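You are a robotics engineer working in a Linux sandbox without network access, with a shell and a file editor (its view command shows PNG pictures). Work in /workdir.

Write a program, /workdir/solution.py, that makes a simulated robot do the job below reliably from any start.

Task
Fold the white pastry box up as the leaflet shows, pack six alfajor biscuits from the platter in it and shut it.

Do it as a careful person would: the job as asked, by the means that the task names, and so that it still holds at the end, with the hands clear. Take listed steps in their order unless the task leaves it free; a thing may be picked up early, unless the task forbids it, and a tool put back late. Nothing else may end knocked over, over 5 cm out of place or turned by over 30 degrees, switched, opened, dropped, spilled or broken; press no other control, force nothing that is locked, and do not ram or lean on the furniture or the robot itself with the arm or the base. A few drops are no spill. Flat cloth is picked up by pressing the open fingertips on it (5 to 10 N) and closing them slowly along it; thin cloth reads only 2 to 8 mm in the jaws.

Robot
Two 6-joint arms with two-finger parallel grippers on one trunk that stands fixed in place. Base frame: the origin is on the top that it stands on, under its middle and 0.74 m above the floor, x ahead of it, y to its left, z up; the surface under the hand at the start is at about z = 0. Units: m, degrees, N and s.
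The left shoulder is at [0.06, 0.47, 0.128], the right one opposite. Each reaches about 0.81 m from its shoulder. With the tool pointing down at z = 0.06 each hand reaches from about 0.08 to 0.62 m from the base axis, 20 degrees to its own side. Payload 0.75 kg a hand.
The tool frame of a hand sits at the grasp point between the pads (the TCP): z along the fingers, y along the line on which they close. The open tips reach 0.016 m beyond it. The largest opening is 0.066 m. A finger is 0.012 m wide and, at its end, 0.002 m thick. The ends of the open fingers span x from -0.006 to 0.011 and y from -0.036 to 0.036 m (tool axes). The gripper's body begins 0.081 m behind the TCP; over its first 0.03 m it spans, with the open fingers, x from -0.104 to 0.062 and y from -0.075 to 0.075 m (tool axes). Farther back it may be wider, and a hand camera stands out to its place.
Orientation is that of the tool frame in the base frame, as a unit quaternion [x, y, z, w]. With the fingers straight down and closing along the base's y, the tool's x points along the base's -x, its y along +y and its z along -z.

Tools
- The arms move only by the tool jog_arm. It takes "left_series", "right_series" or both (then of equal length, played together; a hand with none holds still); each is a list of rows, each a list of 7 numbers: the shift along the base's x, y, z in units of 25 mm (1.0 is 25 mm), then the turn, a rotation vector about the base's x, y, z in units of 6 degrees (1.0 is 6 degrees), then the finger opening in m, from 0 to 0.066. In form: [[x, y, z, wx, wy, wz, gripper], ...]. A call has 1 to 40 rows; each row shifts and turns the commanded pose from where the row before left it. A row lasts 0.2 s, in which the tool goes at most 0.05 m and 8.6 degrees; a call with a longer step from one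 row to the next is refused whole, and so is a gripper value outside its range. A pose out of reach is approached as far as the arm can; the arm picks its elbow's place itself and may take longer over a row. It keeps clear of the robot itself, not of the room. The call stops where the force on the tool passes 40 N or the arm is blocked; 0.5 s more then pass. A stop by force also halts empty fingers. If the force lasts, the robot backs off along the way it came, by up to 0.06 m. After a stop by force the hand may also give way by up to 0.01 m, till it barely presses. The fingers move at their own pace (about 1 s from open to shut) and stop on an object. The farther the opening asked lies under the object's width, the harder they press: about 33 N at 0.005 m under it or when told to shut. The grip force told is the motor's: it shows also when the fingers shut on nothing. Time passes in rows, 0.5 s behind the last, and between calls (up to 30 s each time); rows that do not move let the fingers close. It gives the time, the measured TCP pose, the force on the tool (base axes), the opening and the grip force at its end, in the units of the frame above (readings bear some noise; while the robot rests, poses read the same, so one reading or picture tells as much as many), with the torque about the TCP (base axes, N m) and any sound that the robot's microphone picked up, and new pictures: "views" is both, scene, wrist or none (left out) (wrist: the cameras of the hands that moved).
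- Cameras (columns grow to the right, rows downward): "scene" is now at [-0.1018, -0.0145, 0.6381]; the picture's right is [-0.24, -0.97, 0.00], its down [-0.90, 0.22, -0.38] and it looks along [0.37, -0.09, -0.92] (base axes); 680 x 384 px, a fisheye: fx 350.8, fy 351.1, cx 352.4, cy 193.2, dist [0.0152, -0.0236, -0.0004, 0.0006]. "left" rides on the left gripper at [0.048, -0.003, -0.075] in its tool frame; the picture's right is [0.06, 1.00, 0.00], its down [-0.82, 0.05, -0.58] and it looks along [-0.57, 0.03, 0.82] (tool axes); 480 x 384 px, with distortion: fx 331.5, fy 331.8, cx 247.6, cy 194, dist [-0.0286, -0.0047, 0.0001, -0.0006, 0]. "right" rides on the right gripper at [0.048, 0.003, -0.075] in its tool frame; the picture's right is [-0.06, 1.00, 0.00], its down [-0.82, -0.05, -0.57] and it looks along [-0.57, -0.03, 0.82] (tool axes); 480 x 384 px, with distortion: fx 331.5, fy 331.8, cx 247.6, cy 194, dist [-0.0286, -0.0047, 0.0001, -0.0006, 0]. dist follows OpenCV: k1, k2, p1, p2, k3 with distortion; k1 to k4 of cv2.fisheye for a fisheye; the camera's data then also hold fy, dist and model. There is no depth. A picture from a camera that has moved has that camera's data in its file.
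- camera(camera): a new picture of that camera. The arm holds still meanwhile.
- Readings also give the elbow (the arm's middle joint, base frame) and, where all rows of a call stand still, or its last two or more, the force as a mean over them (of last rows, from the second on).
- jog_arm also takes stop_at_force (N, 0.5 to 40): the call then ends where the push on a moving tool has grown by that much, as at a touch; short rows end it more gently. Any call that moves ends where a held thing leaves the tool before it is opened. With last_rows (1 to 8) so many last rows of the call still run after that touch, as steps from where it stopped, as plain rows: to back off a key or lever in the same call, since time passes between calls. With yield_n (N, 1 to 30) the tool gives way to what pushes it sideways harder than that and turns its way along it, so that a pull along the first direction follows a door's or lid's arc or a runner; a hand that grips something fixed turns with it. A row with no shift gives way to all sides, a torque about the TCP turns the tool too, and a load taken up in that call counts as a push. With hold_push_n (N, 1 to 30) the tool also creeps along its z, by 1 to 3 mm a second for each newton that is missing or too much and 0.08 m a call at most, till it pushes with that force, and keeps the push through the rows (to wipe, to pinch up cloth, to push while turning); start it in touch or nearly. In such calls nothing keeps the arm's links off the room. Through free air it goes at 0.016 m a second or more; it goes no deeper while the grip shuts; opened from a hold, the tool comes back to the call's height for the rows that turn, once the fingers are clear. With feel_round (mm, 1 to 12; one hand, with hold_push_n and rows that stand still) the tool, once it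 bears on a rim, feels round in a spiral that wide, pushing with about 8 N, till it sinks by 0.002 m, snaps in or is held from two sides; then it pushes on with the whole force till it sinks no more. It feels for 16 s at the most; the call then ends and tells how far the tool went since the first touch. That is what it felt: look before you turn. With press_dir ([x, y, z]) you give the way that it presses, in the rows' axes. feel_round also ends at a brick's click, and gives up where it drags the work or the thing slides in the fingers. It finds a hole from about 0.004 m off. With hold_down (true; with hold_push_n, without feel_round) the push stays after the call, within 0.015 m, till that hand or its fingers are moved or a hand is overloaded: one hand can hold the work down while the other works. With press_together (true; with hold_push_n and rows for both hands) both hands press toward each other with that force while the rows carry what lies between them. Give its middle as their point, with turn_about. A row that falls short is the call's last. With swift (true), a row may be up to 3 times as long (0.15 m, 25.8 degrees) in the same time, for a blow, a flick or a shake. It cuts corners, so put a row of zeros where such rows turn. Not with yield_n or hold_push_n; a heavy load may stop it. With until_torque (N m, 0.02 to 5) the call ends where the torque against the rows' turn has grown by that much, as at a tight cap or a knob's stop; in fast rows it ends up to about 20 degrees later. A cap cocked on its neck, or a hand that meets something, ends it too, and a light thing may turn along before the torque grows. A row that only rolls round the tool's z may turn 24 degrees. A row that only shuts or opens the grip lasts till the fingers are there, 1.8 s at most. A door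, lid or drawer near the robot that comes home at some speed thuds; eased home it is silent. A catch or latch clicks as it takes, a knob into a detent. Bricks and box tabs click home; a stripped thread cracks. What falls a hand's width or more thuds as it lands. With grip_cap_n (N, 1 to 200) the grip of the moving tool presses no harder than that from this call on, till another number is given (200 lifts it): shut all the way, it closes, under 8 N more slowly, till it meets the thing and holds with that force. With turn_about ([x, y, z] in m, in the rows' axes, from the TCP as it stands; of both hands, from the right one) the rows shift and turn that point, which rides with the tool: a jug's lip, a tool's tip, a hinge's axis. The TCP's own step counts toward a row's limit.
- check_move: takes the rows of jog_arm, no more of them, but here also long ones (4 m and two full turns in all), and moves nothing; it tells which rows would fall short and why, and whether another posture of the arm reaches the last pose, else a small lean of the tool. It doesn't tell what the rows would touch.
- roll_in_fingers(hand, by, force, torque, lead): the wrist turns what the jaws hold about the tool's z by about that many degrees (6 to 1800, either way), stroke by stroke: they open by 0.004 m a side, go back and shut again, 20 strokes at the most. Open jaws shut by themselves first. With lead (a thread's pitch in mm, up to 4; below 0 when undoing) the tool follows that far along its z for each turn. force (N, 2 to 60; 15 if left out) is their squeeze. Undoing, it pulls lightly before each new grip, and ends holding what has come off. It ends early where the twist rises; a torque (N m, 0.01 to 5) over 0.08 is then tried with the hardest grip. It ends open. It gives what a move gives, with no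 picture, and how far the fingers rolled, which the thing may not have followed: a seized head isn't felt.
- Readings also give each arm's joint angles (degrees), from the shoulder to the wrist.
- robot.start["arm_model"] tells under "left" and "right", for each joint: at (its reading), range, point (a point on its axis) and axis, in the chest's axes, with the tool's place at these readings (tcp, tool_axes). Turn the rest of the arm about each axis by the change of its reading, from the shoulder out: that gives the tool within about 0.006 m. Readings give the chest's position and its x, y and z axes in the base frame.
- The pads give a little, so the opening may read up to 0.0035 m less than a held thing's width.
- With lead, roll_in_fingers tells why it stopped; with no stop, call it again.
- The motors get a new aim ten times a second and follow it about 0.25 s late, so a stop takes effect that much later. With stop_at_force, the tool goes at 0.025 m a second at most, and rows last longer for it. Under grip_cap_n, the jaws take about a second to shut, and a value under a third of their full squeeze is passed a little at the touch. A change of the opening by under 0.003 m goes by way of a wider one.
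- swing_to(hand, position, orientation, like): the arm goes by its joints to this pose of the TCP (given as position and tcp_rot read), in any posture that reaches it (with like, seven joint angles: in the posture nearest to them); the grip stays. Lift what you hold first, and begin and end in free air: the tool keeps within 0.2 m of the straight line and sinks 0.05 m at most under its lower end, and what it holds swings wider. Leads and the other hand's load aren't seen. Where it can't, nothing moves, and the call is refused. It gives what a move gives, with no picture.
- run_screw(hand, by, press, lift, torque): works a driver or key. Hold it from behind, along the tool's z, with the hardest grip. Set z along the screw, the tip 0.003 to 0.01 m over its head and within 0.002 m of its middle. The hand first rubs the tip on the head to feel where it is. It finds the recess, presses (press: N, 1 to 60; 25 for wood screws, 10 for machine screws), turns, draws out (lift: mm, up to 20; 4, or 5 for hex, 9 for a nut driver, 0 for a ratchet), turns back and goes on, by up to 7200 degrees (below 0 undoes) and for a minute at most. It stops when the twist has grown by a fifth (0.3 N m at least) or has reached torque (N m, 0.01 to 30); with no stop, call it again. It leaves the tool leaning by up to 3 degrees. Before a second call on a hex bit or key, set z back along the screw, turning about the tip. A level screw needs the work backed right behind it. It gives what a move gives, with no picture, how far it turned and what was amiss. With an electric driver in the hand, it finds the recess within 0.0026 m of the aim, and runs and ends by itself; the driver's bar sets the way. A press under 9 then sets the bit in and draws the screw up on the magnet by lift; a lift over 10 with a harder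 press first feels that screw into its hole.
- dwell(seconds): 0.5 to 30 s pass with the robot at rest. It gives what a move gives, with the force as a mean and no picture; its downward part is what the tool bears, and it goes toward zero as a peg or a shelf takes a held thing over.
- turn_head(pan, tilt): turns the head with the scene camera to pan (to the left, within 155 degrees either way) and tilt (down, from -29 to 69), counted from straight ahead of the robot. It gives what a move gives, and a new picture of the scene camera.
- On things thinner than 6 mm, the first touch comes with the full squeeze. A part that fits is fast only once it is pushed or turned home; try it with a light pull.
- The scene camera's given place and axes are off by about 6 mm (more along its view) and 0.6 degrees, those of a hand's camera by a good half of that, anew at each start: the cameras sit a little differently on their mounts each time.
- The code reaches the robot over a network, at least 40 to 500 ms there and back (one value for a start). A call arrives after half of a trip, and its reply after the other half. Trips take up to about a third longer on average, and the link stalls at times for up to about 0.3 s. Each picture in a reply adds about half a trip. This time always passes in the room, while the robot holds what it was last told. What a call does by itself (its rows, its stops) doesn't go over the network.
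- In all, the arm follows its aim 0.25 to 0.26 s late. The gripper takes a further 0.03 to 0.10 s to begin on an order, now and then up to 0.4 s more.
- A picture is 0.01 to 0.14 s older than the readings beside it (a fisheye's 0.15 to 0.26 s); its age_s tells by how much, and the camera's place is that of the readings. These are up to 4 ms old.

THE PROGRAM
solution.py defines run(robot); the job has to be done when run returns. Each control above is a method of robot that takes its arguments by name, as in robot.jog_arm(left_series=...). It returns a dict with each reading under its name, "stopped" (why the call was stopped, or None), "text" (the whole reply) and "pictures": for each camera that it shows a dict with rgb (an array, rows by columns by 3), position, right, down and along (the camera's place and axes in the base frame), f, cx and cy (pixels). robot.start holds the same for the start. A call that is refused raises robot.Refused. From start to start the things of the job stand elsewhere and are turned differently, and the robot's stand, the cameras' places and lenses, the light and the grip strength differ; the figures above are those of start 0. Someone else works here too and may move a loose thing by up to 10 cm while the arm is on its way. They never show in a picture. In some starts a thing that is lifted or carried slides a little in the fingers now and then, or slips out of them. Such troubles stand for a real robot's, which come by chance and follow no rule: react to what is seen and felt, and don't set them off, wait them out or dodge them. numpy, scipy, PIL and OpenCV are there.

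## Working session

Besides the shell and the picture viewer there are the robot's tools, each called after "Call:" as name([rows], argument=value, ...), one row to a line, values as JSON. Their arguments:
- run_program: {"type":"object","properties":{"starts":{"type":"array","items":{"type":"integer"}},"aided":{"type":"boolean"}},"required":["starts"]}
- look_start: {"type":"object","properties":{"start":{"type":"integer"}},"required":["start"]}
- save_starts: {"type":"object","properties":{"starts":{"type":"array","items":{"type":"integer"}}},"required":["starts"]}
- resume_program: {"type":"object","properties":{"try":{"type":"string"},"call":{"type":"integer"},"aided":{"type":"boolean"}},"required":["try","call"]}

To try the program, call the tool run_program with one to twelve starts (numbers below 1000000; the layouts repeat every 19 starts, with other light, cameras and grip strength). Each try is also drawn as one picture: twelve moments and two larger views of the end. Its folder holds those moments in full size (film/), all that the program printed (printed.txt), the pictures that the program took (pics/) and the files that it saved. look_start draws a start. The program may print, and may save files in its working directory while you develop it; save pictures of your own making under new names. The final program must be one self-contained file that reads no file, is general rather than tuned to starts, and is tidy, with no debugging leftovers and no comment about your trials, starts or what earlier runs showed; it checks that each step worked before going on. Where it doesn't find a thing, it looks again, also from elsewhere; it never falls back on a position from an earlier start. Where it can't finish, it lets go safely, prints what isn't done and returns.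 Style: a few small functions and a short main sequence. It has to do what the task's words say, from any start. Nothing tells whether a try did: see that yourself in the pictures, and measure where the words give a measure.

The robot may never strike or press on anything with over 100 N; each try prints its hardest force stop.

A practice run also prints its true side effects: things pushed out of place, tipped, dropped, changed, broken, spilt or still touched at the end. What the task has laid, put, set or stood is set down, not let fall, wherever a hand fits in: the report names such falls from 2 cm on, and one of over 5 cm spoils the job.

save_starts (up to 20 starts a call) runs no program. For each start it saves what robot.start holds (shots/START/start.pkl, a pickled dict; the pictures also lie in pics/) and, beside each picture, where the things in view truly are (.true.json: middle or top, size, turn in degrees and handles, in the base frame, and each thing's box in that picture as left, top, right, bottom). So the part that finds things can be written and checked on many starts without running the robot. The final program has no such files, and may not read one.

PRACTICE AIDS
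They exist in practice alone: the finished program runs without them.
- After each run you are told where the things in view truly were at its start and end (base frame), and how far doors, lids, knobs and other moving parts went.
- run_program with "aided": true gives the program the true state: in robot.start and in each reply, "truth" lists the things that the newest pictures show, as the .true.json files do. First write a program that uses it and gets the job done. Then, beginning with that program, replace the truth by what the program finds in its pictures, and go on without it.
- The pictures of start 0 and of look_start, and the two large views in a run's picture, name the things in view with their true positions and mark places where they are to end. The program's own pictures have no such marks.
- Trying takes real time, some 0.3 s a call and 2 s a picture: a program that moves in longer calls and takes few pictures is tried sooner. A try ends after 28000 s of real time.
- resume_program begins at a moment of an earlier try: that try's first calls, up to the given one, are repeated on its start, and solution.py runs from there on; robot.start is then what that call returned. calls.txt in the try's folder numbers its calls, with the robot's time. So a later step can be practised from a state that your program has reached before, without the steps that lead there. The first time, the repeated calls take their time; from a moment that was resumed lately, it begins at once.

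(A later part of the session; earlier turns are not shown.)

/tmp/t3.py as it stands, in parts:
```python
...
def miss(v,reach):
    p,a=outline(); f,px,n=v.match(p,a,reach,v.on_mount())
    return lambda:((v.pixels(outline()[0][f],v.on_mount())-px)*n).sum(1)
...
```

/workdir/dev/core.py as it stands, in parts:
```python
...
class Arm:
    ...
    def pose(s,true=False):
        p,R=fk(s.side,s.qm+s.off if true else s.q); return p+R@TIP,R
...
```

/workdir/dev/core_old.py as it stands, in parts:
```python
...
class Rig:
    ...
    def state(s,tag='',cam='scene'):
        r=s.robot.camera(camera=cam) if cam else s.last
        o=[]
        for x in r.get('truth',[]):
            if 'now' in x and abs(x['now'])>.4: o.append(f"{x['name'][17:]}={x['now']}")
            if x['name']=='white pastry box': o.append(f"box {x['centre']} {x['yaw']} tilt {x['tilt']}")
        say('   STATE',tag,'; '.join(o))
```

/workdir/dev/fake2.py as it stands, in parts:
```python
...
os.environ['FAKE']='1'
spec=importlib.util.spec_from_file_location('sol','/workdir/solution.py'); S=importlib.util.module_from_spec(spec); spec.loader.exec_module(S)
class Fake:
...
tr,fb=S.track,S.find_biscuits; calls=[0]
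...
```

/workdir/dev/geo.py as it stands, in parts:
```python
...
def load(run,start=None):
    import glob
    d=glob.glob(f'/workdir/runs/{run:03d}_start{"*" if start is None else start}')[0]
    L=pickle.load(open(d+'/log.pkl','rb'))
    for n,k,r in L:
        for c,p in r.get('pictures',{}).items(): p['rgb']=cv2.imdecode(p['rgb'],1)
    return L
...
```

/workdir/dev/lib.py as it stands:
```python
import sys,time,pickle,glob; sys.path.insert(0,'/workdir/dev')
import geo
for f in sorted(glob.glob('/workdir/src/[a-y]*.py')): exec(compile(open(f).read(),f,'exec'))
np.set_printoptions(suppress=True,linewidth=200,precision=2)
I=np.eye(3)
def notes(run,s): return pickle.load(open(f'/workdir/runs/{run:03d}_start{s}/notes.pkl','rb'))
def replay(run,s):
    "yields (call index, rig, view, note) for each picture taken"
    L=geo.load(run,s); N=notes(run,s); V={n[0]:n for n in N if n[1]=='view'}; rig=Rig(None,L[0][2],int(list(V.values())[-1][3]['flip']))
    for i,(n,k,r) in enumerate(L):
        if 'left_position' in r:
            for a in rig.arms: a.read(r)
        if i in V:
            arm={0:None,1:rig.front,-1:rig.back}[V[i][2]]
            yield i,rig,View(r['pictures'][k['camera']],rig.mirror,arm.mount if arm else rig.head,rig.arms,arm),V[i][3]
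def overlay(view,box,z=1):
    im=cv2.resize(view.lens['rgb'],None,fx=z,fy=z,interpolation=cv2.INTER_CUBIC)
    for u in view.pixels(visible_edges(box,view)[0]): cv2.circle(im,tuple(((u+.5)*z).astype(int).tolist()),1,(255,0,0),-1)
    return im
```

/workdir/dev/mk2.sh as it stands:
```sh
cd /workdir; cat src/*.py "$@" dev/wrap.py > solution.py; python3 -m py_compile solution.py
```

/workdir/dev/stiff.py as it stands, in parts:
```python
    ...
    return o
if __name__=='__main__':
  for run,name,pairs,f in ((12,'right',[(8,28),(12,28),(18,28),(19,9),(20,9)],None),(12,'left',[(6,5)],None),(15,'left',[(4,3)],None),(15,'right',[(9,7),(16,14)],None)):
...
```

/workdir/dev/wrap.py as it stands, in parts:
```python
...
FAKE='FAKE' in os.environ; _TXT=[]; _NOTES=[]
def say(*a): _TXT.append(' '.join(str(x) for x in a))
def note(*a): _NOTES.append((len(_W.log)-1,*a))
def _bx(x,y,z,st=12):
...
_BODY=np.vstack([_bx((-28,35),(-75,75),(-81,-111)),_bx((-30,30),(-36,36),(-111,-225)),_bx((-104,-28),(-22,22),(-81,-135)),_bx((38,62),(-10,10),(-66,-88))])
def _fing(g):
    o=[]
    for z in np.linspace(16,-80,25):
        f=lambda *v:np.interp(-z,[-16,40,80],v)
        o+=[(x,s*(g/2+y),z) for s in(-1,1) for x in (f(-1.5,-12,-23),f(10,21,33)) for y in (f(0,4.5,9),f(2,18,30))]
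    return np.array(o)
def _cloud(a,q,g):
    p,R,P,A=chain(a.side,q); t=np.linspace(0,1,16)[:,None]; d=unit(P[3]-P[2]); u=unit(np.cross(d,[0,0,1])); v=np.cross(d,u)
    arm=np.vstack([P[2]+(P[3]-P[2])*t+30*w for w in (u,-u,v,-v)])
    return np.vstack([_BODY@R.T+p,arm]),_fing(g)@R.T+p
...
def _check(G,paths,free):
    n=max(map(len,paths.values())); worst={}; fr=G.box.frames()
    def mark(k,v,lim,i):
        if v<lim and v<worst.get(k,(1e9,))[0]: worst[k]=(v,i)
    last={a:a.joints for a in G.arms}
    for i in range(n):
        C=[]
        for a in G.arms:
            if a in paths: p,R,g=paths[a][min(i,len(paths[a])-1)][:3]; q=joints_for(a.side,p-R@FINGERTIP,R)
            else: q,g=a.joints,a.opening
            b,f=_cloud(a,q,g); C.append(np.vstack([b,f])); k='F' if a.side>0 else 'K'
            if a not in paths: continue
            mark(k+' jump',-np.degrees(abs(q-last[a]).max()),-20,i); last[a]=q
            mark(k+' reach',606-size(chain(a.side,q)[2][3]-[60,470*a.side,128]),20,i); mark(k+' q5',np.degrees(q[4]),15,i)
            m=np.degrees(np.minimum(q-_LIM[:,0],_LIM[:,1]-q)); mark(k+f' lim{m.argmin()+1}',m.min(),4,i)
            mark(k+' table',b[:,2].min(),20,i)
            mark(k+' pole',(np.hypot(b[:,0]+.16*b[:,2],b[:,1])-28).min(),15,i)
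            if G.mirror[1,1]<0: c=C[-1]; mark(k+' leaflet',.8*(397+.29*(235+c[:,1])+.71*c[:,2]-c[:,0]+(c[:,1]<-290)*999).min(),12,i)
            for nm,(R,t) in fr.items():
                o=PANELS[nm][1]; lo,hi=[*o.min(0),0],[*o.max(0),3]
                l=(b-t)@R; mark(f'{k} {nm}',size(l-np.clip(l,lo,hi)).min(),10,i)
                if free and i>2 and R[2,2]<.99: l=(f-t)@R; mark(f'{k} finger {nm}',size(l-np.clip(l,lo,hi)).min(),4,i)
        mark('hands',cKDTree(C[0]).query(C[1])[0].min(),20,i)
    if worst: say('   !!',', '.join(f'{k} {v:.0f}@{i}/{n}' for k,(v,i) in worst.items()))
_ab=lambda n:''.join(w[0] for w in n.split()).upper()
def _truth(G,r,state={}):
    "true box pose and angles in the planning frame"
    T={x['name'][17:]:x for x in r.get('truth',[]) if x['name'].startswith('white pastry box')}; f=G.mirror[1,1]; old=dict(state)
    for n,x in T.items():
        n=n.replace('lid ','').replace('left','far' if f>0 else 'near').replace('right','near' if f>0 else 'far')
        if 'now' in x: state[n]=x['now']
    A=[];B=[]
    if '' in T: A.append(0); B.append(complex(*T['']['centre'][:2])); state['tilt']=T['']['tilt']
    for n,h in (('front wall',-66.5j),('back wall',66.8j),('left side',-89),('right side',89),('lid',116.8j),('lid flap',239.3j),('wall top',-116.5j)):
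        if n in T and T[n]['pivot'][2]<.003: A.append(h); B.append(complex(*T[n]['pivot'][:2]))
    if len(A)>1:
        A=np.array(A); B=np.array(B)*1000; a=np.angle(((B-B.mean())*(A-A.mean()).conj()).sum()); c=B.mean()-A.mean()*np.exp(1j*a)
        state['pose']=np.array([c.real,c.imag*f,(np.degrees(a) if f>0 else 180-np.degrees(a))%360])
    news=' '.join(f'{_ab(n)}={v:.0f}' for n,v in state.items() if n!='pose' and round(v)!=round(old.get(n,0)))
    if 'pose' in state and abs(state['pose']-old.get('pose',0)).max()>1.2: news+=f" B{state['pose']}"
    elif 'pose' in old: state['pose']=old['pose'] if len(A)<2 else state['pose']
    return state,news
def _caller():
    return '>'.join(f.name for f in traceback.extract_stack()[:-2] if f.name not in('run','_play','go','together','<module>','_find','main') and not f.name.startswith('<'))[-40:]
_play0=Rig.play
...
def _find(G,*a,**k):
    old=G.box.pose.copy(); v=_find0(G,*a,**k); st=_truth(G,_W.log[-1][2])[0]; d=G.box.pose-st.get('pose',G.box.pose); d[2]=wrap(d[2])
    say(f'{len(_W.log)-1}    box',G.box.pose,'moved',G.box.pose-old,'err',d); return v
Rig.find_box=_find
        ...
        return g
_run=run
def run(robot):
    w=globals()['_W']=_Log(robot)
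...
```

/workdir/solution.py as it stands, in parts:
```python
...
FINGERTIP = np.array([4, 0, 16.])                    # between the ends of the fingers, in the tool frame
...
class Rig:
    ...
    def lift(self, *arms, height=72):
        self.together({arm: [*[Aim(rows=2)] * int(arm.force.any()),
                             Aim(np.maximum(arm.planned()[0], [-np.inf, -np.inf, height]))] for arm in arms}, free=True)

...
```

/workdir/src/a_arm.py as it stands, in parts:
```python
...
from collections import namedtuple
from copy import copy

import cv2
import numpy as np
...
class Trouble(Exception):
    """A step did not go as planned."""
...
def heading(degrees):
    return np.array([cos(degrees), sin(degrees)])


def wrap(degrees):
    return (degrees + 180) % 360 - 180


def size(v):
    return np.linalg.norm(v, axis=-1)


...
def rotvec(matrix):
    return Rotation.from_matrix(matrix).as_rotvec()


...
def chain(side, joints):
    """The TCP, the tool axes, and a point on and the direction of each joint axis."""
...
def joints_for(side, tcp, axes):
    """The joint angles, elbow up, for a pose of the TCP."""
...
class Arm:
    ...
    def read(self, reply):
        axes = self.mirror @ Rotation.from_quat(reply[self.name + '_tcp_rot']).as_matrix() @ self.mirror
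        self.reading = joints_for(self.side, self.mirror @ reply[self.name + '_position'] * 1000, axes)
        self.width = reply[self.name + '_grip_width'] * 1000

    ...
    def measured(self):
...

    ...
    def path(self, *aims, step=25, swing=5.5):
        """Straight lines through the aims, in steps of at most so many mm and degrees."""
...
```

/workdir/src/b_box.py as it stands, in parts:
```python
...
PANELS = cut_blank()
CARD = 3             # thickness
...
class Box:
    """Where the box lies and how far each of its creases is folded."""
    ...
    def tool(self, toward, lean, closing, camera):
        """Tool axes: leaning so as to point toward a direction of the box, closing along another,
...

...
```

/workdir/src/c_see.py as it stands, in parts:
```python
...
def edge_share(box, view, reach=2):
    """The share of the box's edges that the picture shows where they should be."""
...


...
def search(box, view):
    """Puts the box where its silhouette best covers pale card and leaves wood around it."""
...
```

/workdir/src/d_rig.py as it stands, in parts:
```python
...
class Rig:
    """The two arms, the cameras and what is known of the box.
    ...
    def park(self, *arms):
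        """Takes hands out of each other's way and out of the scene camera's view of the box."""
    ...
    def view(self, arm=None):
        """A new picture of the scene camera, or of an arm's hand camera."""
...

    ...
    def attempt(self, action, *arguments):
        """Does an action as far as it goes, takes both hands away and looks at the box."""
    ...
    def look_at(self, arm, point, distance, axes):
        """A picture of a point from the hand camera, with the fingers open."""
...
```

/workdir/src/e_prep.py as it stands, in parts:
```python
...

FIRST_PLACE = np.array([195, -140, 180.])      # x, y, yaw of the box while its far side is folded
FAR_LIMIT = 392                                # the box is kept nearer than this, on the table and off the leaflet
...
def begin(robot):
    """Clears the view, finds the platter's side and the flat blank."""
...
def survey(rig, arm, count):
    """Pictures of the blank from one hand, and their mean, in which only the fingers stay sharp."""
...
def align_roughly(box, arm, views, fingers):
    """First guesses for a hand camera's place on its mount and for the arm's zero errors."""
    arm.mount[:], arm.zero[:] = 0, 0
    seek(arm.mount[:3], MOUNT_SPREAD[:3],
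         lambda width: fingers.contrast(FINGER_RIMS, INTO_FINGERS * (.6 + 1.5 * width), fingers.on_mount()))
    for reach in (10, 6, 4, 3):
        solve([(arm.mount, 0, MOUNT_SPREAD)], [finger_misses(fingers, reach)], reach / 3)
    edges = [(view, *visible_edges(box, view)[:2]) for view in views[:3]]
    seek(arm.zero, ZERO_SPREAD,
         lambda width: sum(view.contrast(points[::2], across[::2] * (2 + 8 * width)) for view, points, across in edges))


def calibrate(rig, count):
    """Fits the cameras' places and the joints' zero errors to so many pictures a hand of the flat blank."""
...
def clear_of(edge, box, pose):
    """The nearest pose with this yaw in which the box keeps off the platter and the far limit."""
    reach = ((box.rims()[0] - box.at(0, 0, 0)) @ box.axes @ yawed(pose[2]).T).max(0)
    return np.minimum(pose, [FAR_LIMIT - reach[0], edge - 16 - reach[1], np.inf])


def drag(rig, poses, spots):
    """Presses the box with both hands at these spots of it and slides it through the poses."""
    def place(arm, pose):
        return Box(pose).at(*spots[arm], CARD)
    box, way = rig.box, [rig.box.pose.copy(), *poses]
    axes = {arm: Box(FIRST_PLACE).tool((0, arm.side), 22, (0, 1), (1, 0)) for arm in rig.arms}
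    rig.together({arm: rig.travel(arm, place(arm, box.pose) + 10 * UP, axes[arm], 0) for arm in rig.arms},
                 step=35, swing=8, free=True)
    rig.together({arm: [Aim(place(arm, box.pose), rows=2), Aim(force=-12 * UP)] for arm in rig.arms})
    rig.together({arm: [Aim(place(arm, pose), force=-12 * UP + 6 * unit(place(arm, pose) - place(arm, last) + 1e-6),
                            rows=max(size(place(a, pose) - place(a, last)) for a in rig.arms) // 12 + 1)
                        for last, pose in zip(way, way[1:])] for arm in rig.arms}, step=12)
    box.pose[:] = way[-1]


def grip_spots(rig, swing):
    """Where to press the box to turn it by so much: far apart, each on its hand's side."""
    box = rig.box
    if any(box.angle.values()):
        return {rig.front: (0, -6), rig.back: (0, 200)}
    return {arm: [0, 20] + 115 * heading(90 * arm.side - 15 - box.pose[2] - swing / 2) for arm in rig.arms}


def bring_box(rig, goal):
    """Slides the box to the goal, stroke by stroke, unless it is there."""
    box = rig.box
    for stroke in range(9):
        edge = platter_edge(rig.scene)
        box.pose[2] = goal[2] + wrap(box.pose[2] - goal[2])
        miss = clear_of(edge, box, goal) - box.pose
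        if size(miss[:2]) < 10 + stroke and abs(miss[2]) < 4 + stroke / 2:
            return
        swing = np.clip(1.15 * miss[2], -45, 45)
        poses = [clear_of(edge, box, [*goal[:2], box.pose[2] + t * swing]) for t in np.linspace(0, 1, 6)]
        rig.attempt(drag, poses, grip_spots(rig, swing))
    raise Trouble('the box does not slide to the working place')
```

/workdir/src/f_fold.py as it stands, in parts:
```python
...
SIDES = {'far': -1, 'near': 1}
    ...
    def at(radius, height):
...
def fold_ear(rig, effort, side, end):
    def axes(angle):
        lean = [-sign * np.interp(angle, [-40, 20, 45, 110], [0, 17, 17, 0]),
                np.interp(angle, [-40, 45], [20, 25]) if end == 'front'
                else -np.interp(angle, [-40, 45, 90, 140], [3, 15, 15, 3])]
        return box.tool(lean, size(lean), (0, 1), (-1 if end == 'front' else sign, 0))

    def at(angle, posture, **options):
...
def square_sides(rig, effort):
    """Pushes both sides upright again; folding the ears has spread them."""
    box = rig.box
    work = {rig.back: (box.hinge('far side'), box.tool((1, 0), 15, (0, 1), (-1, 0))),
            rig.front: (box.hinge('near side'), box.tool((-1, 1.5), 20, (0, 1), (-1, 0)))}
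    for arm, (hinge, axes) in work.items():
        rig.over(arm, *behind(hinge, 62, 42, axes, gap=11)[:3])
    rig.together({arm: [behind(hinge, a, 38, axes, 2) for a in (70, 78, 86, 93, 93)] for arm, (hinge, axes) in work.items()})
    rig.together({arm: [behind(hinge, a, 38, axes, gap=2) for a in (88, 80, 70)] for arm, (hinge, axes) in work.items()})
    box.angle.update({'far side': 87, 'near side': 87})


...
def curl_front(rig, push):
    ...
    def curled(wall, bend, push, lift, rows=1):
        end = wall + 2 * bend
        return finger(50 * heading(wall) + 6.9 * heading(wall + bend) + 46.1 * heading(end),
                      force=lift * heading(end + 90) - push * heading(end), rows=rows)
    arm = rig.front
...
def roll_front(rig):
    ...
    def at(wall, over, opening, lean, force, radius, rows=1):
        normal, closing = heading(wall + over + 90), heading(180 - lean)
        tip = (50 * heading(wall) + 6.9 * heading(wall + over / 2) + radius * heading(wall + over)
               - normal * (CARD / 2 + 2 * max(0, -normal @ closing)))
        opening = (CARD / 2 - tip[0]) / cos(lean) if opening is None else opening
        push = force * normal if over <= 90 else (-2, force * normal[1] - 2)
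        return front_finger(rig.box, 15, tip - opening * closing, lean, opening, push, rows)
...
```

```bash
cd /workdir; python3 - <<'EOF'
p='/workdir/src/f_fold.py'; s=open(p).read()
s=s.replace("max(0, -normal @ closing)","max(0, normal @ closing)")
s=s.replace("+ 46.1 * heading(end),\n","+ 46.1 * heading(end) - [0, CARD / 2],\n")
open(p,'w').write(s)
p='/workdir/src/e_prep.py'; s=open(p).read()
s=s.replace("    arm.mount[:], arm.zero[:] = 0, 0\n","")
open(p,'w').write(s)
p='/workdir/dev/wrap.py'; s=open(p).read()
s=s.replace("if f.name not in('run','_play','go','together','<module>','_find','main') and not f.name.startswith('<'))[-40:]","if f.name not in('run','go','together','main','attempt','step') and f.name[0] not in '<_')[-24:]")
s=s.replace("""s+=f" {'F' if a.side>0 else 'K'}{p.round().astype(int)} e{a.measured()[0]-p} f{(G.mirror@r[a.name+'_wrist_force']).round().astype(int)} g{a.width:.1f}\"""",
"""s+=f" {'F' if a.side>0 else 'K'}{_v(p)} e{_v(a.measured()[0]-p,1)} f{_v(G.mirror@r[a.name+'_wrist_force'])} g{a.width:.0f}\"""")
s=s.replace("def note(","_v=lambda v,d=0:'('+' '.join(f'{x:.{d}f}' for x in v).replace('-0 ','0 ')+')'\ndef note(")
s=s.replace("_ab=lambda n:''.join(w[0] for w in n.split()).upper()","_ab=lambda n:{'far wing':'FWg','near wing':'NWg'}.get(n) or ''.join(w[0] for w in n.split()).upper()")
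s=s.replace("""news+=f" B{state['pose']}\"""","""news+=f" B{_v(state['pose'])}\"""")
s=s.replace("""say(f'{len(_W.log)-1}    box',G.box.pose,'moved',G.box.pose-old,'err',d); return v""","""say(f'{len(_W.log)-1}    box',_v(G.box.pose),'moved',_v(G.box.pose-old,1),'err',_v(d,1),'share %.2f'%edge_share(G.box,G.scene)); return v""")
s=s.replace("_run=run\n","def print(*a): say('PRINT',*a)\n_run=run\n")
open(p,'w').write(s)
EOF
cat > dev/x2.py <<'EOF'
TRAY_PLACE=np.array([235,-140,180.]); WING_PLACE=np.array([195,-35,180.]); LID_PLACE=np.array([240,-35,180.])
def step(rig,place,action,*args,name=None,low=0):
    box=rig.box
    for effort in range(2):
        if place is not None: bring_box(rig,place)
        rig.heard=''; say('##',action.__name__,*args,effort)
        rig.attempt(action,effort,*args)
        if FAKE: return
        st=_truth(rig,_W.log[-1][2])[0]
        if action is not square_sides:
            c=(0,190,0) if action in(fold_wing,fold_flap) else (0,0,20)
            rig.look_at(rig.front,box.at(*c),340,box.tool((0,1),25 if c[1] else -25,(1,0),(0,1) if c[1] else (0,1))) if 0 else None
        say('##  end',rig.heard,' '.join(f'{_ab(n)}={st.get(n,0):.0f}' for n in PANELS if abs(st.get(n,0))>2))
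        if not name: return
        for n in PANELS:
            if n in st and (n==name or (action is fold_side and n.startswith(args[0])) or action is fold_front and 'wall' in n): box.angle[n]=st[n]
        if st.get(name,box.angle[name])>low: return
    raise Trouble(name)
def run(robot):
    rig=begin(robot)
    def cal(n):
        calibrate(rig,n); say('## cal',*[_v(np.degrees(a.zero),1)+_v(a.mount[:3],1) for a in rig.arms],_v(rig.head[:3]))
    cal(3)
    bring_box(rig,FIRST_PLACE)
    cal(9)
    step(rig,FIRST_PLACE,fold_side,'far',name='far side',low=70)
    step(rig,TRAY_PLACE,fold_side,'near',name='near side',low=70)
    for end in ('back','front'):
        for side in SIDES: step(rig,TRAY_PLACE,fold_ear,side,end,name=f'{side} {end} ear',low=70)
    step(rig,TRAY_PLACE,square_sides)
    step(rig,TRAY_PLACE,fold_front,name='inner wall',low=90)
    for side in SIDES: step(rig,WING_PLACE,fold_wing,side,name=side+' wing',low=75)
    step(rig,LID_PLACE,fold_flap,name='flap',low=30)
    step(rig,LID_PLACE,raise_back)
    say('## pack'); rig.attempt(pack)
    rig.look_at(rig.front,rig.box.at(0,0,20),300,rig.box.tool((0,1),0,(1,0),(0,1)))
    step(rig,None,shut_lid)
EOF
cat > dev/fakehook.py <<'EOF'
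def cal(rig,count):
    for a in rig.arms: S.survey(rig,a,count)
S.calibrate=cal
def fbis(view,middle=(220,0,26),**k):
    return np.array([[*middle,1.]]) if view.carrier else fb(view,middle,**k)
S.find_biscuits=fbis
pk=S.pick
S.pick=lambda *a:pk(*a) or True
EOF
bash dev/mk2.sh dev/x2.py; python3 dev/fake2.py 13 > /tmp/f.txt; cut -c1-190 /tmp/f.txt | head -70; tail -3 /tmp/log.txt
```

```text
== start 13 time 651 calls 294
   !! F reach 17@0/19   << 1 t4 begin>park F(280 280 150) e(-0.5 0.9 -6.2) f(1 -4 2) g4
   !! F pole -9@5/17   << 22 t53 bring_box>drag F(194 -56 3) e(6.9 6.5 -1.0) f(0 -1 0)
   !! F pole -10@17/18   << 26 t63 bring_box>drag F(109 -33 13) e(-0.7 3.0 -7.8) f(0 -1 
   !! F pole -12@1/4   << 27 t64 bring_box>drag F(109 -33 3) e(-1.6 13.3 -1.0) f(0 -1 
   !! F pole -12@0/17   << 28 t68 bring_box>drag F(264 -73 3) e(8.1 8.9 -1.0) f(0 -1 0)
   !! K leaflet 7@9/10   << 83 t183 fold_side>bend>over K(342 -185 6) e(-1.4 -1.8 -4.5) 
   !! K leaflet 7@1/4   << 84 t185 fold_side>bend K(328 -184 1) e(-2.6 2.8 8.5) f(1 4 2
   !! K lim6 -5@17/18   << 91 t206 bring_box>drag F(195 -134 13) e(-1.6 2.5 -11.0) f(0 
   !! K jump -358@0/4, K lim6 -4@0/4   << 92 t207 bring_box>drag F(195 -134 3) e(-3.6 13.3 -1.0) f(0 -
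   !! K lim6 0@0/10   << 93 t210 bring_box>drag F(235 -134 3) e(-17.9 8.0 -1.0) f(0 -
   !! K lim6 -4@3/5, K jump -357@4/5   << 94 t212 bring_box>lift F(235 -134 72) e(3.8 -2.1 19.5) f(0 -
   !! K lim6 4@0/20   << 95 t216 bring_box>park F(280 280 150) e(-0.0 2.3 5.6) f(0 -1
   !! K leaflet 6@17/18   << 114 t263 fold_ear>over K(368 -204 25) e(-2.5 -0.5 -4.4) f(1 
   !! K leaflet -13@5/9   << 115 t265 fold_ear K(288 -232 22) e(-0.4 1.9 8.2) f(1 4 2) g0
   !! hands 14@7/8   << 143 t337 fold_ear F(161 -124 21) e(-4.4 -0.4 -7.4) f(0 -1 0)
   !! K leaflet -2@18/19   << 148 t349 square_sides>over K(360 -139 30) e(-2.4 -0.5 -5.9) 
   !! K leaflet 12@2/3   << 151 t358 square_sides K(346 -139 34) e(2.1 -0.6 -2.3) f(1 4 
   !! hands 19@1/2   << 168 t396 fold_front>roll_front F(220 -93 30) e(-3.4 6.8 -27.
   !! hands 16@1/2   << 169 t397 fold_front>roll_front F(220 -90 23) e(-3.3 6.7 -21.
   !! hands 16@1/2   << 170 t398 fold_front>roll_front F(219 -87 18) e(-2.8 5.3 -15.
   !! hands 15@1/2   << 171 t400 fold_front>roll_front F(219 -82 14) e(-2.2 2.9 -12.
   !! hands 14@1/2   << 172 t401 fold_front>roll_front F(219 -77 12) e(-1.2 -0.3 -8.
   !! hands 14@0/3   << 173 t402 fold_front>roll_front F(219 -77 12) e(-1.2 -0.3 -8.
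   !! hands 14@0/4   << 174 t403 fold_front>roll_front F(219 -77 12) e(3.6 -2.0 8.8)
   !! hands 14@0/21   << 175 t408 d_front>press_front>over F(234 -79 66) e(2.1 0.9 -2
   !! hands 19@2/6   << 176 t410 fold_front>press_front F(234 -79 54) e(0.1 9.9 -29.
   !! hands 19@0/3   << 177 t412 fold_front>press_front F(234 -79 54) e(-1.9 16.3 -4
   !! hands 9@5/6   << 178 t413 lift F(234 -79 72) e(4.0 -2.1 18.0) f(0 -1 0) g0 K(
   !! hands 5@0/18   << 179 t418 park F(280 280 150) e(-0.0 2.3 5.6) f(0 -1 0) g40 K
   !! K lim6 -5@16/20, K jump -358@16/20   << 181 t422 bring_box>drag F(235 -134 13) e(-1.8 2.3 -11.0) f(0
   !! K lim6 -4@3/16, K jump -357@3/16   << 183 t428 bring_box>drag F(195 -29 3) e(11.5 3.0 1.3) f(0 -1 
   !! F near back ear 3@19/20   << 187 t439 fold_wing>hold>over F(175 -200 10) e(-1.2 2.8 -8.0)
   !! F near back ear 2@1/5   << 188 t440 fold_wing>hold F(175 -200 3) e(-5.2 23.7 -1.0) f(0 
   !! F near back ear 2@0/4   << 191 t446 fold_wing>peel K(289 -225 7) e(-21.6 -3.3 -4.9) f(1
   !! F near back ear 2@0/5   << 193 t449 fold_wing>peel K(299 -225 26) e(2.2 0.2 0.2) f(1 4 
   !! K leaflet 2@9/10   << 194 t452 fold_wing>bend>over K(331 -240 6) e(-1.7 -1.5 -3.2)
   !! K leaflet 2@1/4   << 195 t454 fold_wing>bend K(317 -240 1) e(-2.3 2.3 7.6) f(1 4 
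   !! hands 10@14/15   << 197 t459 fold_wing>bend K(247 -240 6) e(-4.3 -4.9 -3.8) f(1 
   !! hands 13@0/8   << 198 t461 fold_wing>bend K(292 -240 29) e(2.1 0.2 0.4) f(1 4 
   !! F near back ear 2@0/6   << 199 t464 lift F(175 -200 72) e(0.4 -2.9 21.2) f(0 -1 0) g24 
   !! F far back ear 3@19/20   << 202 t473 fold_wing>hold>over F(215 -200 10) e(-1.5 2.6 -8.0)
   !! F far back ear 2@1/5   << 203 t475 fold_wing>hold F(215 -200 3) e(-6.6 23.0 -1.0) f(0 
   !! hands 15@4/14   << 204 t478 fold_wing>peel>over K(93 -225 14) e(1.0 -2.4 -0.2) 
   !! F far back ear 2@0/4   << 206 t481 fold_wing>peel K(100 -225 7) e(11.4 -8.9 -2.0) f(1 
   !! F far back ear 2@0/5   << 208 t484 fold_wing>peel K(90 -225 26) e(0.2 3.4 6.8) f(1 4 2
   !! hands 10@14/15   << 212 t494 fold_wing>bend K(142 -240 6) e(1.0 -7.9 -3.8) f(1 4
   !! hands 13@0/8   << 213 t497 fold_wing>bend K(98 -240 29) e(0.4 1.7 3.0) f(1 4 2
   !! F far back ear 2@0/6   << 214 t499 lift F(215 -200 72) e(4.0 -2.0 21.5) f(0 -1 0) g24 
   !! F reach 14@15/20   << 223 t523 fold_flap>hold>over F(240 -190 10) e(-1.7 2.6 -8.0)
   !! F far back ear 8@1/6, F near back ear 8@1/6   << 224 t524 fold_flap>hold F(240 -190 3) e(-8.3 25.9 -1.0) f(0 
   !! F far back ear 8@0/4, F near back ear 8@0/4   << 227 t532 fold_flap>peel K(240 -302 4) e(2.9 10.3 5.3) f(1 4 
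   !! F far back ear 8@0/5, F near back ear 8@0/5   << 229 t535 fold_flap>peel K(240 -312 28) e(-0.5 -0.4 5.9) f(1 
   !! F far back ear 8@0/7, F near back ear 8@0/7, F reach 13@6/7   << 235 t547 lift F(240 -190 72) e(4.0 -1.6 21.2) f(0 -1 0) g0 K
   !! K table 13@8/10, K flap 10@9/10   << 250 t582 raise_back K(240 -229 23) e(5.0 2.4 8.7) f(1 4 2) g
   !! K flap 0@4/5   << 251 t584 raise_back K(240 -205 58) e(2.7 3.7 11.2) f(1 4 2) 
   !! K flap 0@0/4   << 252 t585 raise_back K(240 -177 86) e(3.5 3.5 11.6) f(1 4 2) 
   !! K flap 1@1/3   << 253 t587 raise_back K(240 -155 101) e(2.5 3.8 12.4) f(1 4 2)
   !! K flap 0@1/3   << 254 t588 raise_back K(240 -128 112) e(1.6 4.0 2.6) f(1 4 2) 
   !! K flap 0@9/12   << 257 t594 raise_back K(240 -207 55) e(-1.4 -0.6 0.0) f(1 4 2)
   !! K flap 5@3/4   << 271 t621 shut_lid K(240 -174 71) e(3.1 3.4 10.8) f(1 4 2) g6
   !! K lid 1@1/4, K flap 0@1/4   << 272 t623 shut_lid K(240 -144 82) e(1.9 3.4 2.3) f(1 4 2) g66
   !! K lid 0@0/3, K flap 0@0/3, K far wing 0@1/3   << 273 t624 shut_lid K(240 -118 86) e(0.9 3.4 1.1) f(1 4 2) g66
   !! K lid 0@1/2, K flap 0@0/2, K far wing 0@0/2   << 274 t625 shut_lid K(240 -101 83) e(0.7 3.1 -0.1) f(1 4 2) g6
   !! K lid 0@1/2, K flap 0@0/2, K far wing 0@0/2   << 275 t626 shut_lid K(240 -90 78) e(1.0 2.6 -0.9) f(1 4 2) g66
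   !! K lid 0@0/1, K flap 5@0/1, K far wing 9@0/1   << 276 t627 shut_lid K(240 -83 71) e(1.0 2.4 -1.5) f(1 4 2) g66
   !! K lid 0@0/2, K flap 7@1/2, K far wing 6@1/2   << 277 t628 shut_lid K(240 -79 64) e(1.2 2.5 -1.1) f(1 4 2) g66
   !! K lid 1@1/2, K flap 7@0/2, K far wing 6@0/2   << 279 t632 shut_lid F(240 30 117) e(-0.2 0.8 -6.7) f(0 -1 0) g
   !! K lid 1@0/2, K flap 7@1/2, K far wing 6@1/2   << 280 t633 shut_lid F(240 26 107) e(-0.9 1.2 -8.5) f(0 -1 0) g
   !! K lid 1@0/2, K flap 7@1/2, K far wing 6@1/2   << 281 t634 shut_lid F(240 19 101) e(0.6 -2.9 -4.1) f(0 -1 0) g
291 t646 lift F(240 46 74) e(1.0 0.9 8.6) f(0 -1 0) g44 K(240 -71 72) e(1.6 3.3 14.4) f(1 4 2) g66   | 
292 t651 park F(280 280 150) e(2.0 -1.5 9.8) f(0 -1 0) g40 K(280 -370 150) e(-1.0 -1.2 5.7) f(1 4 2) g40   | 
293    box (240 -35 180) moved (0.0 0.0 0.0) err (0.0 0.0 0.0) share 0.01
```

```bash
cd /workdir; cat > dev/x3.py <<'EOF'
def run(robot):
    rig=Rig(robot,robot.start); rig.park(*rig.arms); B=Box([0,0,0]); out=[]
    def probe(arm,tip,axes,way):
        tcp=np.array(tip)-axes@FINGERTIP
        rows=[[*(tcp-arm.sent[0])/25,*np.degrees(rotvec(axes@arm.sent[1].T))/6,0.]]+[[*np.array(way)/25,0,0,0,0.]]*39
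        r=robot.check_move(**{arm.name+'_series':rows}); out.append((arm.side,tip,axes,way,r['text']))
    for y in (90,0,-70,-140):
        for toward,lean,closing,camera in (((1,0),0,(0,1),(1,0)),((1,0),0,(1,0),(0,-1)),((1,0),0,(0,1),(-1,0)),((1,0),20,(0,1),(1,0)),((1,0),20,(1,0),(0,-1)),((0,-1),25,(0,1),(1,0)),((0,-1),25,(0,1),(-1,0)),((0,-1),25,(1,0),(0,-1))):
            probe(rig.front,(230,y,15),B.tool(toward,lean,closing,camera),(-5,0,0))
    for x in (80,150,220):
        for toward,lean,closing,camera in (((0,1),0,(0,1),(1,0)),((0,1),0,(1,0),(0,1)),((0,1),0,(0,1),(-1,0)),((0,1),22,(0,1),(1,0)),((0,1),45,(0,1),(1,0)),((0,1),45,(1,0),(0,1)),((1,0),20,(1,0),(0,1))):
            probe(rig.back,(x,-190,15),B.tool(toward,lean,closing,camera),(0,-6,0))
    pickle.dump(out,open('probe.pkl','wb')); say(out[8][4][:900])
EOF
bash dev/mk2.sh dev/x3.py
```

```text
(no output)
```

Call:
run_program(starts=[12])

```text
start 12: the program ran to its end; ended at 25 s after 54 calls; force stops 0; side effects: none; picture: runs/043_start12/film.png
truly, at the start (base frame, m): white pastry box middle [0.25, -0.077, 0.002], turned 174.0 degrees; alfajor biscuit middle [0.224, 0.169, 0.017], turned 106.0 degrees; white pastry box inside top [0.25, -0.078, 0.003], turned 174.0 degrees; alfajor biscuit middle [0.141, 0.234, 0.017], turned -104.0 degrees; alfajor biscuit middle [0.149, 0.161, 0.017], turned -154.0 degrees; alfajor biscuit middle [0.298, 0.177, 0.017], turned 6.0 degrees; alfajor biscuit middle [0.291, 0.25, 0.017], turned 56.0 degrees; alfajor biscuit middle [0.216, 0.242, 0.017], turned 156.0 degrees; white pastry box left lid wing middle [0.334, -0.268, 0.002], turned to 0.0 degrees (shut 90.0, open 0.0); white pastry box lid flap middle [0.223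, -0.336, 0.002], turned to 0.0 degrees (shut 90.0, open 0.0); white pastry box lid middle [0.232, -0.254, 0.002], turned to -0.0 degrees (shut 90.0, open 0.0); platter middle [0.22, 0.206, 0.006], turned 96.0 degrees; white pastry box left back ear middle [0.354, -0.179, 0.002], turned to 0.0 degrees (shut 90.0, open 0.0); white pastry box back wall middle [0.241, -0.168, 0.002], turned to -0.0 degrees (shut 90.0, open 0.0); white pastry box right lid wing middle [0.129, -0.246, 0.002], turned to 0.0 degrees (shut 90.0, open 0.0); white pastry box left side middle [0.364, -0.089, 0.002], turned to -0.0 degrees (shut 90.0, open 0.0)
truly, at the end (base frame, m): white pastry box middle [0.25, -0.077, 0.002], turned 174.0 degrees; alfajor biscuit middle [0.224, 0.169, 0.017], turned 106.0 degrees; white pastry box inside top [0.25, -0.078, 0.003], turned 174.0 degrees; alfajor biscuit middle [0.141, 0.234, 0.017], turned -104.0 degrees; alfajor biscuit middle [0.149, 0.161, 0.017], turned -154.0 degrees; alfajor biscuit middle [0.298, 0.177, 0.017], turned 6.0 degrees; alfajor biscuit middle [0.291, 0.25, 0.017], turned 56.0 degrees; alfajor biscuit middle [0.216, 0.242, 0.017], turned 156.0 degrees; white pastry box lid flap middle [0.223, -0.336, 0.002], turned to 0.0 degrees (shut 90.0, open 0.0); platter middle [0.22, 0.206, 0.006], turned 96.0 degrees; white pastry box left lid wing middle [0.334, -0.268, 0.002], turned to 0.0 degrees (shut 90.0, open 0.0); white pastry box lid middle [0.232, -0.254, 0.002], turned to -0.0 degrees (shut 90.0, open 0.0); white pastry box right lid wing middle [0.129, -0.246, 0.002], turned to 0.0 degrees (shut 90.0, open 0.0); white pastry box back wall middle [0.241, -0.168, 0.002], turned to -0.0 degrees (shut 90.0, open 0.0);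 white pastry box left back ear middle [0.354, -0.179, 0.002], turned to 0.0 degrees (shut 90.0, open 0.0); white pastry box inner wall middle [0.266, 0.071, 0.002], turned to -0.0 degrees (shut 90.0, open 0.0)
truly, parts that move: white pastry box left lid wing turns from 90 (shut) to 0 (open) degrees: 0 at the start, 0 to 0 on the way, 0 at the end; white pastry box lid flap turns from 90 (shut) to 0 (open) degrees: 0 at the start, 0 to 0 on the way, 0 at the end; white pastry box lid turns from 90 (shut) to 0 (open) degrees: -0 at the start, -0 to -0 on the way, -0 at the end; white pastry box left back ear turns from 90 (shut) to 0 (open) degrees: 0 at the start, 0 to 0 on the way, 0 at the end; white pastry box back wall turns from 90 (shut) to 0 (open) degrees: -0 at the start, -0 to -0 on the way, -0 at the end; white pastry box right lid wing turns from 90 (shut) to 0 (open) degrees: 0 at the start, 0 to 0 on the way, 0 at the end; white pastry box left side turns from 90 (shut) to 0 (open) degrees: -0 at the start, -0 to -0 on the way, -0 at the end; white pastry box inner wall turns from 90 (shut) to 0 (open) degrees: -0 at the start, -0 to -0 on the way, -0 at the end
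```

```bash
cd /workdir; tail -2 runs/043_start12/log.txt | cut -c1-900; python3 - <<'EOF'
import pickle,re
O=pickle.load(open('/workdir/runs/043_start12/probe.pkl','rb'))
print(len(O)); print(O[40][4][:500])
EOF
```

```text
1 t4 park F(280 280 150) e(-0.1 -0.6 2.9) f(2 0 6) g40 K(280 -370 150) e(-0.4 1.0 4.3) f(0 0 4) g40   | 
left hand would fall short: row 34, 35, 36, 37, 38, 39, 40 (row 34: the arm would meet the robot's body; short by 0.008 m and 0.0 degrees; no clear posture reaches the last pose from here)
53
right hand would fall short: row 28, 29, 30, 31, 32, 33, 34, 35, 36, 37, 38, 39, 40 (row 28: the arm would meet the robot's body; short by 0.004 m and 0.0 degrees; no clear posture reaches the last pose from here)
```

```bash
cd /workdir; cat > /tmp/p1.py <<'EOF'
exec(open('/workdir/dev/lib.py').read())
import re
w=open('/workdir/dev/wrap.py').read(); exec(w[w.index('def _bx'):w.index('def _fing')])
O=pickle.load(open('/workdir/runs/043_start12/probe.pkl','rb')); D=[]
for side,tip,axes,way,t in O:
    m=re.search(r'\(row (\d+): ([^;]*); short by ([\d.]+)',t)
    if not m: print(side,tip,'free',end=' | '); continue
    row=int(m[1]); p=np.array(tip)+(row-1)*np.array(way); ok='body' in m[2] and row>1
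    if ok: D.append((side,p,axes,np.array(way)))
    print(tip[1] if side>0 else tip[0],':',p[0] if side>0 else p[1],'' if ok else m[2][:25],end=' | ')
    if len(D)%8==0: print()
pickle.dump(D,open('/tmp/guard.pkl','wb'))
EOF
python3 /tmp/p1.py
```

```text
1 (230, 90, 15) free | 1 (230, 90, 15) free | 1 (230, 90, 15) free | 90 : 65  | 90 : 70  | 1 (230, 90, 15) free | 1 (230, 90, 15) free | 1 (230, 90, 15) free | 0 : 65  | 0 : 85  | 0 : 115  | 0 : 115  | 0 : 135  | 0 : 55  | 
0 : 60  | 0 : 80  | -70 : 45  | 1 (230, -70, 15) free | -70 : 50  | -70 : 80  | -70 : 85  | -70 : 65  | -70 : 120  | 
-70 : 90  | -140 : 230 the arm is stretched | -140 : 230 the arm is stretched | -140 : 230 joint 2 at its end (1 is  | -140 : 230 joint 2 at its end (1 is  | -140 : 230 joint 2 at its end (1 is  | 1 (230, -140, 15) free | -140 : 40  | 1 (230, -140, 15) free | 80 : -322  | 80 : -340  | 80 : -316  | 80 : -262  | 80 : -238  | 80 : -256  | 
80 : -340  | 150 : -340  | 150 : -352  | 150 : -334  | 150 : -286  | 150 : -256  | 150 : -280  | 150 : -352  | 
-1 (220, -190, 15) free | -1 (220, -190, 15) free | -1 (220, -190, 15) free | -1 (220, -190, 15) free | 220 : -358  | 220 : -316  | 220 : -370  | 
```

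```bash
cd /workdir; cat > /tmp/p2.py <<'EOF'
exec(open('/workdir/dev/lib.py').read())
w=open('/workdir/dev/wrap.py').read(); exec(w[w.index('def _bx'):w.index('_LIM=')])
class A: pass
for side,p,axes,way in pickle.load(open('/tmp/guard.pkl','rb')):
    a=A(); a.side=side; q=joints_for(side,p-axes@FINGERTIP,axes); b,f=_cloud(a,q,0)
    if side>0:
        d=np.hypot(b[:,0]+.16*b[:,2],b[:,1])-28; print(p,round(d.min()),b[d.argmin()].round(),'arm' if d.argmin()>=len(_BODY) else '',end=' | ')
    else:
        P=chain(side,q)[2]; print('\n',p,'wrist-shoulder',round(size(P[3]-P[0])),np.degrees(q[:3]).round(),'base',round(np.hypot(b[:len(_BODY),0]-60,b[:len(_BODY),1]+470).min()),end='')
EOF
python3 /tmp/p2.py
```

```text
[65 90 15] -9 [ -8.  15. 124.]  | [70 90 15] -6 [ -2.   4. 149.]  | [65  0 15] -5 [ 7.  0. 97.]  | [85  0 15] 0 [ 10.  -1. 112.]  | [115   0  15] -3 [  7.   0. 112.]  | [115   0  15] 12 [25. -0. 93.]  | [135   0  15] 10 [ 21.  -0. 109.]  | [55  0 15] 0 [-3. 26. 94.]  | [60  0 15] -7 [-15.  21. 112.]  | [80  0 15] -2 [  5.  12. 116.]  | [ 45 -70  15] 4 [ 14.   5. 112.]  | [ 50 -70  15] 8 [ 18.   5. 112.]  | [ 80 -70  15] -3 [-15. -10. 235.] arm | [ 85 -70  15] -1 [-12.   6. 239.] arm | [ 65 -70  15] 1 [  7. -17. 105.]  | [120 -70  15] 0 [12. -9. 94.]  | [ 90 -70  15] 1 [15. -1. 90.]  | [  40 -140   15] 2 [  8. -18.  98.]  | 
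 [  80 -322   15] wrist-shoulder 182 [ 81. -26.  66.] base 73
 [  80 -340   15] wrist-shoulder 170 [ 82. -30.  69.] base 73
 [  80 -316   15] wrist-shoulder 186 [ 84. -25.  65.] base 79
 [  80 -262   15] wrist-shoulder 156 [ 79. -28.  71.] base 84
 [  80 -238   15] wrist-shoulder 92 [ 73. -25.  84.] base 36
 [  80 -256   15] wrist-shoulder 79 [ 73. -32.  86.] base 26
 [  80 -340   15] wrist-shoulder 170 [112. -25.  69.] base 72
 [ 150 -340   15] wrist-shoulder 191 [ 54. -24.  65.] base 81
 [ 150 -352   15] wrist-shoulder 183 [ 54. -26.  66.] base 88
 [ 150 -334   15] wrist-shoulder 191 [ 58. -24.  64.] base 84
 [ 150 -286   15] wrist-shoulder 165 [ 48. -26.  70.] base 88
 [ 150 -256   15] wrist-shoulder 119 [ 33. -17.  79.] base 67
 [ 150 -280   15] wrist-shoulder 107 [ 24. -21.  81.] base 54
 [ 150 -352   15] wrist-shoulder 152 [ 82. -31.  72.] base 75
 [ 220 -358   15] wrist-shoulder 174 [-14.  -6.  68.] base 107
 [ 220 -316   15] wrist-shoulder 166 [ 1. -8. 70.] base 95
 [ 220 -370   15] wrist-shoulder 162 [ 50. -27.  70.] base 83
```

```bash
cd /workdir; python3 - <<'EOF'
p='/workdir/dev/wrap.py'; s=open(p).read()
s=s.replace("            if G.mirror[1,1]<0: c=","            mark(k+' base',min(np.hypot(b[:len(_BODY),0]-60,b[:len(_BODY),1]-470*a.side).min()-92,size(chain(a.side,q)[2][3]-[60,470*a.side,128])-190),15,i)\n            if G.mirror[1,1]<0: c=")
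s=s.replace("    if worst: say(","    G.worst=worst\n    if worst: say(")
open(p,'w').write(s)
EOF
cat > dev/room.py <<'EOF'
"clearances of each step against pole, own base, leaflet and reach, for several places of the box"
import sys,os,pickle,importlib.util,numpy as np
os.environ['FAKE']='1'
spec=importlib.util.spec_from_file_location('sol','/workdir/solution.py'); S=importlib.util.module_from_spec(spec); spec.loader.exec_module(S)
start=pickle.load(open('/workdir/shots/13/start.pkl','rb')); W={}
def play(G,paths,free=False,**k):
    S._check(G,paths,free)
    for n,(v,i) in G.worst.items():
        if any(w in n for w in KEYS): W[n]=min(v,W.get(n,99))
    for a,p in paths.items():
        for aim in p: a.row(aim)
KEYS=('pole','base','leaflet','reach','lim','jump')
S.Rig.play=play
def test(y,xs,angles,action,*args,yaw=180):
    out=[]
    for x in xs:
        G=S.Rig(None,start,-1); G.park(*G.arms); W.clear(); G.box.pose[:]=x,y,yaw; G.box.angle.update(angles)
        try: action(G,0,*args); G.lift(*G.arms); G.park(*G.arms)
        except S.Trouble: W['UNREACHABLE']=0
        out.append(f'{x}: '+','.join(f"{n.replace(' ','')} {v:.0f}" for n,v in W.items()))
    print(action.__name__,*args,y,'|',' | '.join(out))
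up={'far side':85,'near side':85}; ears={**up,**{f'{s} {e} ear':88 for s in S.SIDES for e in('front','back')}}; tray={**ears,'front wall':90,'wall top':80,'inner wall':99}
if __name__=='__main__':
    xs=(180,195,210,225,240); y=float(sys.argv[1]); y2=float(sys.argv[2])
    for s in S.SIDES: test(y,xs,{},S.fold_side,s)
    for e in('back','front'):
        for s in S.SIDES: test(y,xs,up,S.fold_ear,s,e)
    test(y,xs,ears,S.square_sides); test(y,xs,ears,S.fold_front)
    for s in S.SIDES: test(y2,xs,tray,S.fold_wing,s)
    test(y2,xs,tray,S.fold_flap); test(y2,xs,{**tray,'flap':49},S.raise_back); test(y2,xs,{**tray,'flap':49,'back wall':41,'lid':3},S.shut_lid)
EOF
bash dev/mk2.sh dev/x2.py; time python3 dev/room.py -140 -35
```

```text
fold_side far -140.0 | 180:  | 195: Kleaflet 7 | 210: Kleaflet -5 | 225: Kleaflet -17 | 240: Kleaflet -29
fold_side near -140.0 | 180:  | 195:  | 210:  | 225:  | 240: 
fold_ear far back -140.0 | 180: Fpole -15 | 195: Fpole -1 | 210: Fpole 14,Kleaflet 11 | 225: Kleaflet -1 | 240: Kleaflet -13
fold_ear near back -140.0 | 180: Kbase 4 | 195: Kbase 4 | 210: Kbase 5 | 225: Kbase 7 | 240: Kbase 9
fold_ear far front -140.0 | 180:  | 195:  | 210:  | 225:  | 240: 
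fold_ear near front -140.0 | 180: Fpole -11 | 195: Fpole 3 | 210:  | 225:  | 240: 
square_sides -140.0 | 180: Fpole 6 | 195:  | 210:  | 225: Kleaflet 6 | 240: Kleaflet -6
fold_front -140.0 | 180:  | 195:  | 210:  | 225:  | 240: 
fold_wing far -35.0 | 180:  | 195: Kleaflet 2 | 210: Kleaflet -10 | 225: Kleaflet -22 | 240: Kleaflet -34
fold_wing near -35.0 | 180:  | 195:  | 210: Freach 18 | 225: Freach 13 | 240: Freach 8
fold_flap -35.0 | 180: Kbase -47 | 195: Kbase -34 | 210: Kbase -20 | 225: Freach 17,Kbase -6 | 240: Freach 13,Kbase 7
raise_back -35.0 | 180: Kbase -55 | 195: Kbase -41 | 210: Kbase -27 | 225: Kbase -13 | 240: Kbase 2
shut_lid -35.0 | 180: Kbase -45,Kjump -20 | 195: Kbase -32 | 210: Kbase -19 | 225: Kbase -5 | 240: Kbase 9
real	0m46.291s
user	0m46.432s
sys	0m0.040s
```

```bash
cd /workdir; python3 - <<'EOF'
p='/workdir/src/f_fold.py'; s=open(p).read()
s=s.replace("(-1 if end == 'front' else sign, 0)","(-1 if end == 'front' else -sign, 0)")
s=s.replace("box.tool((1, 0), 15, (0, 1), (-1, 0))","box.tool((1, 0), 9, (0, 1), (-1, 0))")
open(p,'w').write(s)
p='/workdir/src/e_prep.py'; s=open(p).read()
s=s.replace("22, (0, 1), (1, 0)) for arm","22, (0, 1), (-1, 0)) for arm")
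s=s.replace("[195, -140, 180.]","[186, -140, 180.]")
s=s[:s.index("def grip_spots")]+'''def press_spots(box, poses):
    """Where the hands press to slide the box through the poses: far apart, and where the arms have room."""
    def cramp(spot, side):
        places = tracks[spot]
        span = size(places - [60, 470 * side])
        return np.maximum(0, [140 - places[:, 0], places[:, 0] - 330, span - 610, 200 - span]).sum(0).max()

    def merit(pair):
        apart = tracks[pair[0]] - tracks[pair[1]]
        return (min(size(apart[0]), 260) + 2 * min(apart[:, 1].min(), 120)
                - 4 * cramp(pair[0], 1) - 4 * cramp(pair[1], -1))
    spots = [(0, -6), (0, 160), (0, 215)]
    if not any(box.angle.values()):
        spots += [(s * x, y) for s in (-1, 1) for x, y in ((55, -145), (55, -92), (115, -88), (117, 0), (115, 90), (60, 165))]
    tracks = {spot: np.array([Box(pose).at(*spot, 0)[:2] for pose in [box.pose, *poses]]) for spot in spots}
    return max(permutations(spots, 2), key=merit)


'''+s[s.index("def bring_box"):]
s=s.replace("rig.attempt(drag, poses, grip_spots(rig, swing))","rig.attempt(drag, poses, dict(zip(rig.arms, press_spots(box, poses))))")
s=s.replace("size(miss[:2]) < 10 + stroke and","abs(miss[0]) < 7 + stroke and abs(miss[1]) < 10 + stroke and")
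s=s.replace("edge - 16 - reach[1]","edge - 12 - reach[1]")
open(p,'w').write(s)
p='/workdir/src/a_arm.py'; s=open(p).read()
s=s.replace("from copy import copy\n","from copy import copy\nfrom itertools import permutations\n")
open(p,'w').write(s)
EOF
bash dev/mk2.sh dev/x2.py; cat > /tmp/r2.py <<'EOF'
import sys; sys.path.insert(0,'/workdir/dev')
import room; from room import *
room.KEYS+=('hands',)
xs=(210,225,240)
for s in S.SIDES: test(-140,xs,up,S.fold_ear,s,'back')
test(-140,xs,ears,S.square_sides)
for yaw in (186,192):
  for y in (-35,-10):
    xs=(230,245); print(yaw)
    test(y,xs,tray,S.fold_flap,yaw=yaw); test(y,xs,{**tray,'flap':49},S.raise_back,yaw=yaw); test(y,xs,{**tray,'flap':49,'back wall':41,'lid':3},S.shut_lid,yaw=yaw)
EOF
python3 /tmp/r2.py
```

```text
fold_ear far back -140 | 210: Fpole 14 | 225:  | 240: 
fold_ear near back -140 | 210: Kbase 7 | 225: Kbase 9 | 240: Kbase 12
square_sides -140 | 210:  | 225:  | 240: Kleaflet 7
186
fold_flap -35 | 230: Freach 15 | 245: Freach 11
raise_back -35 | 230:  | 245: 
shut_lid -35 | 230:  | 245: 
186
fold_flap -10 | 230:  | 245: 
raise_back -10 | 230:  | 245: 
shut_lid -10 | 230:  | 245: 
192
fold_flap -35 | 230: Freach 15 | 245: Freach 10
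raise_back -35 | 230:  | 245: 
shut_lid -35 | 230:  | 245: 
192
fold_flap -10 | 230:  | 245: 
raise_back -10 | 230:  | 245: Kleaflet 10
shut_lid -10 | 230:  | 245: 
```

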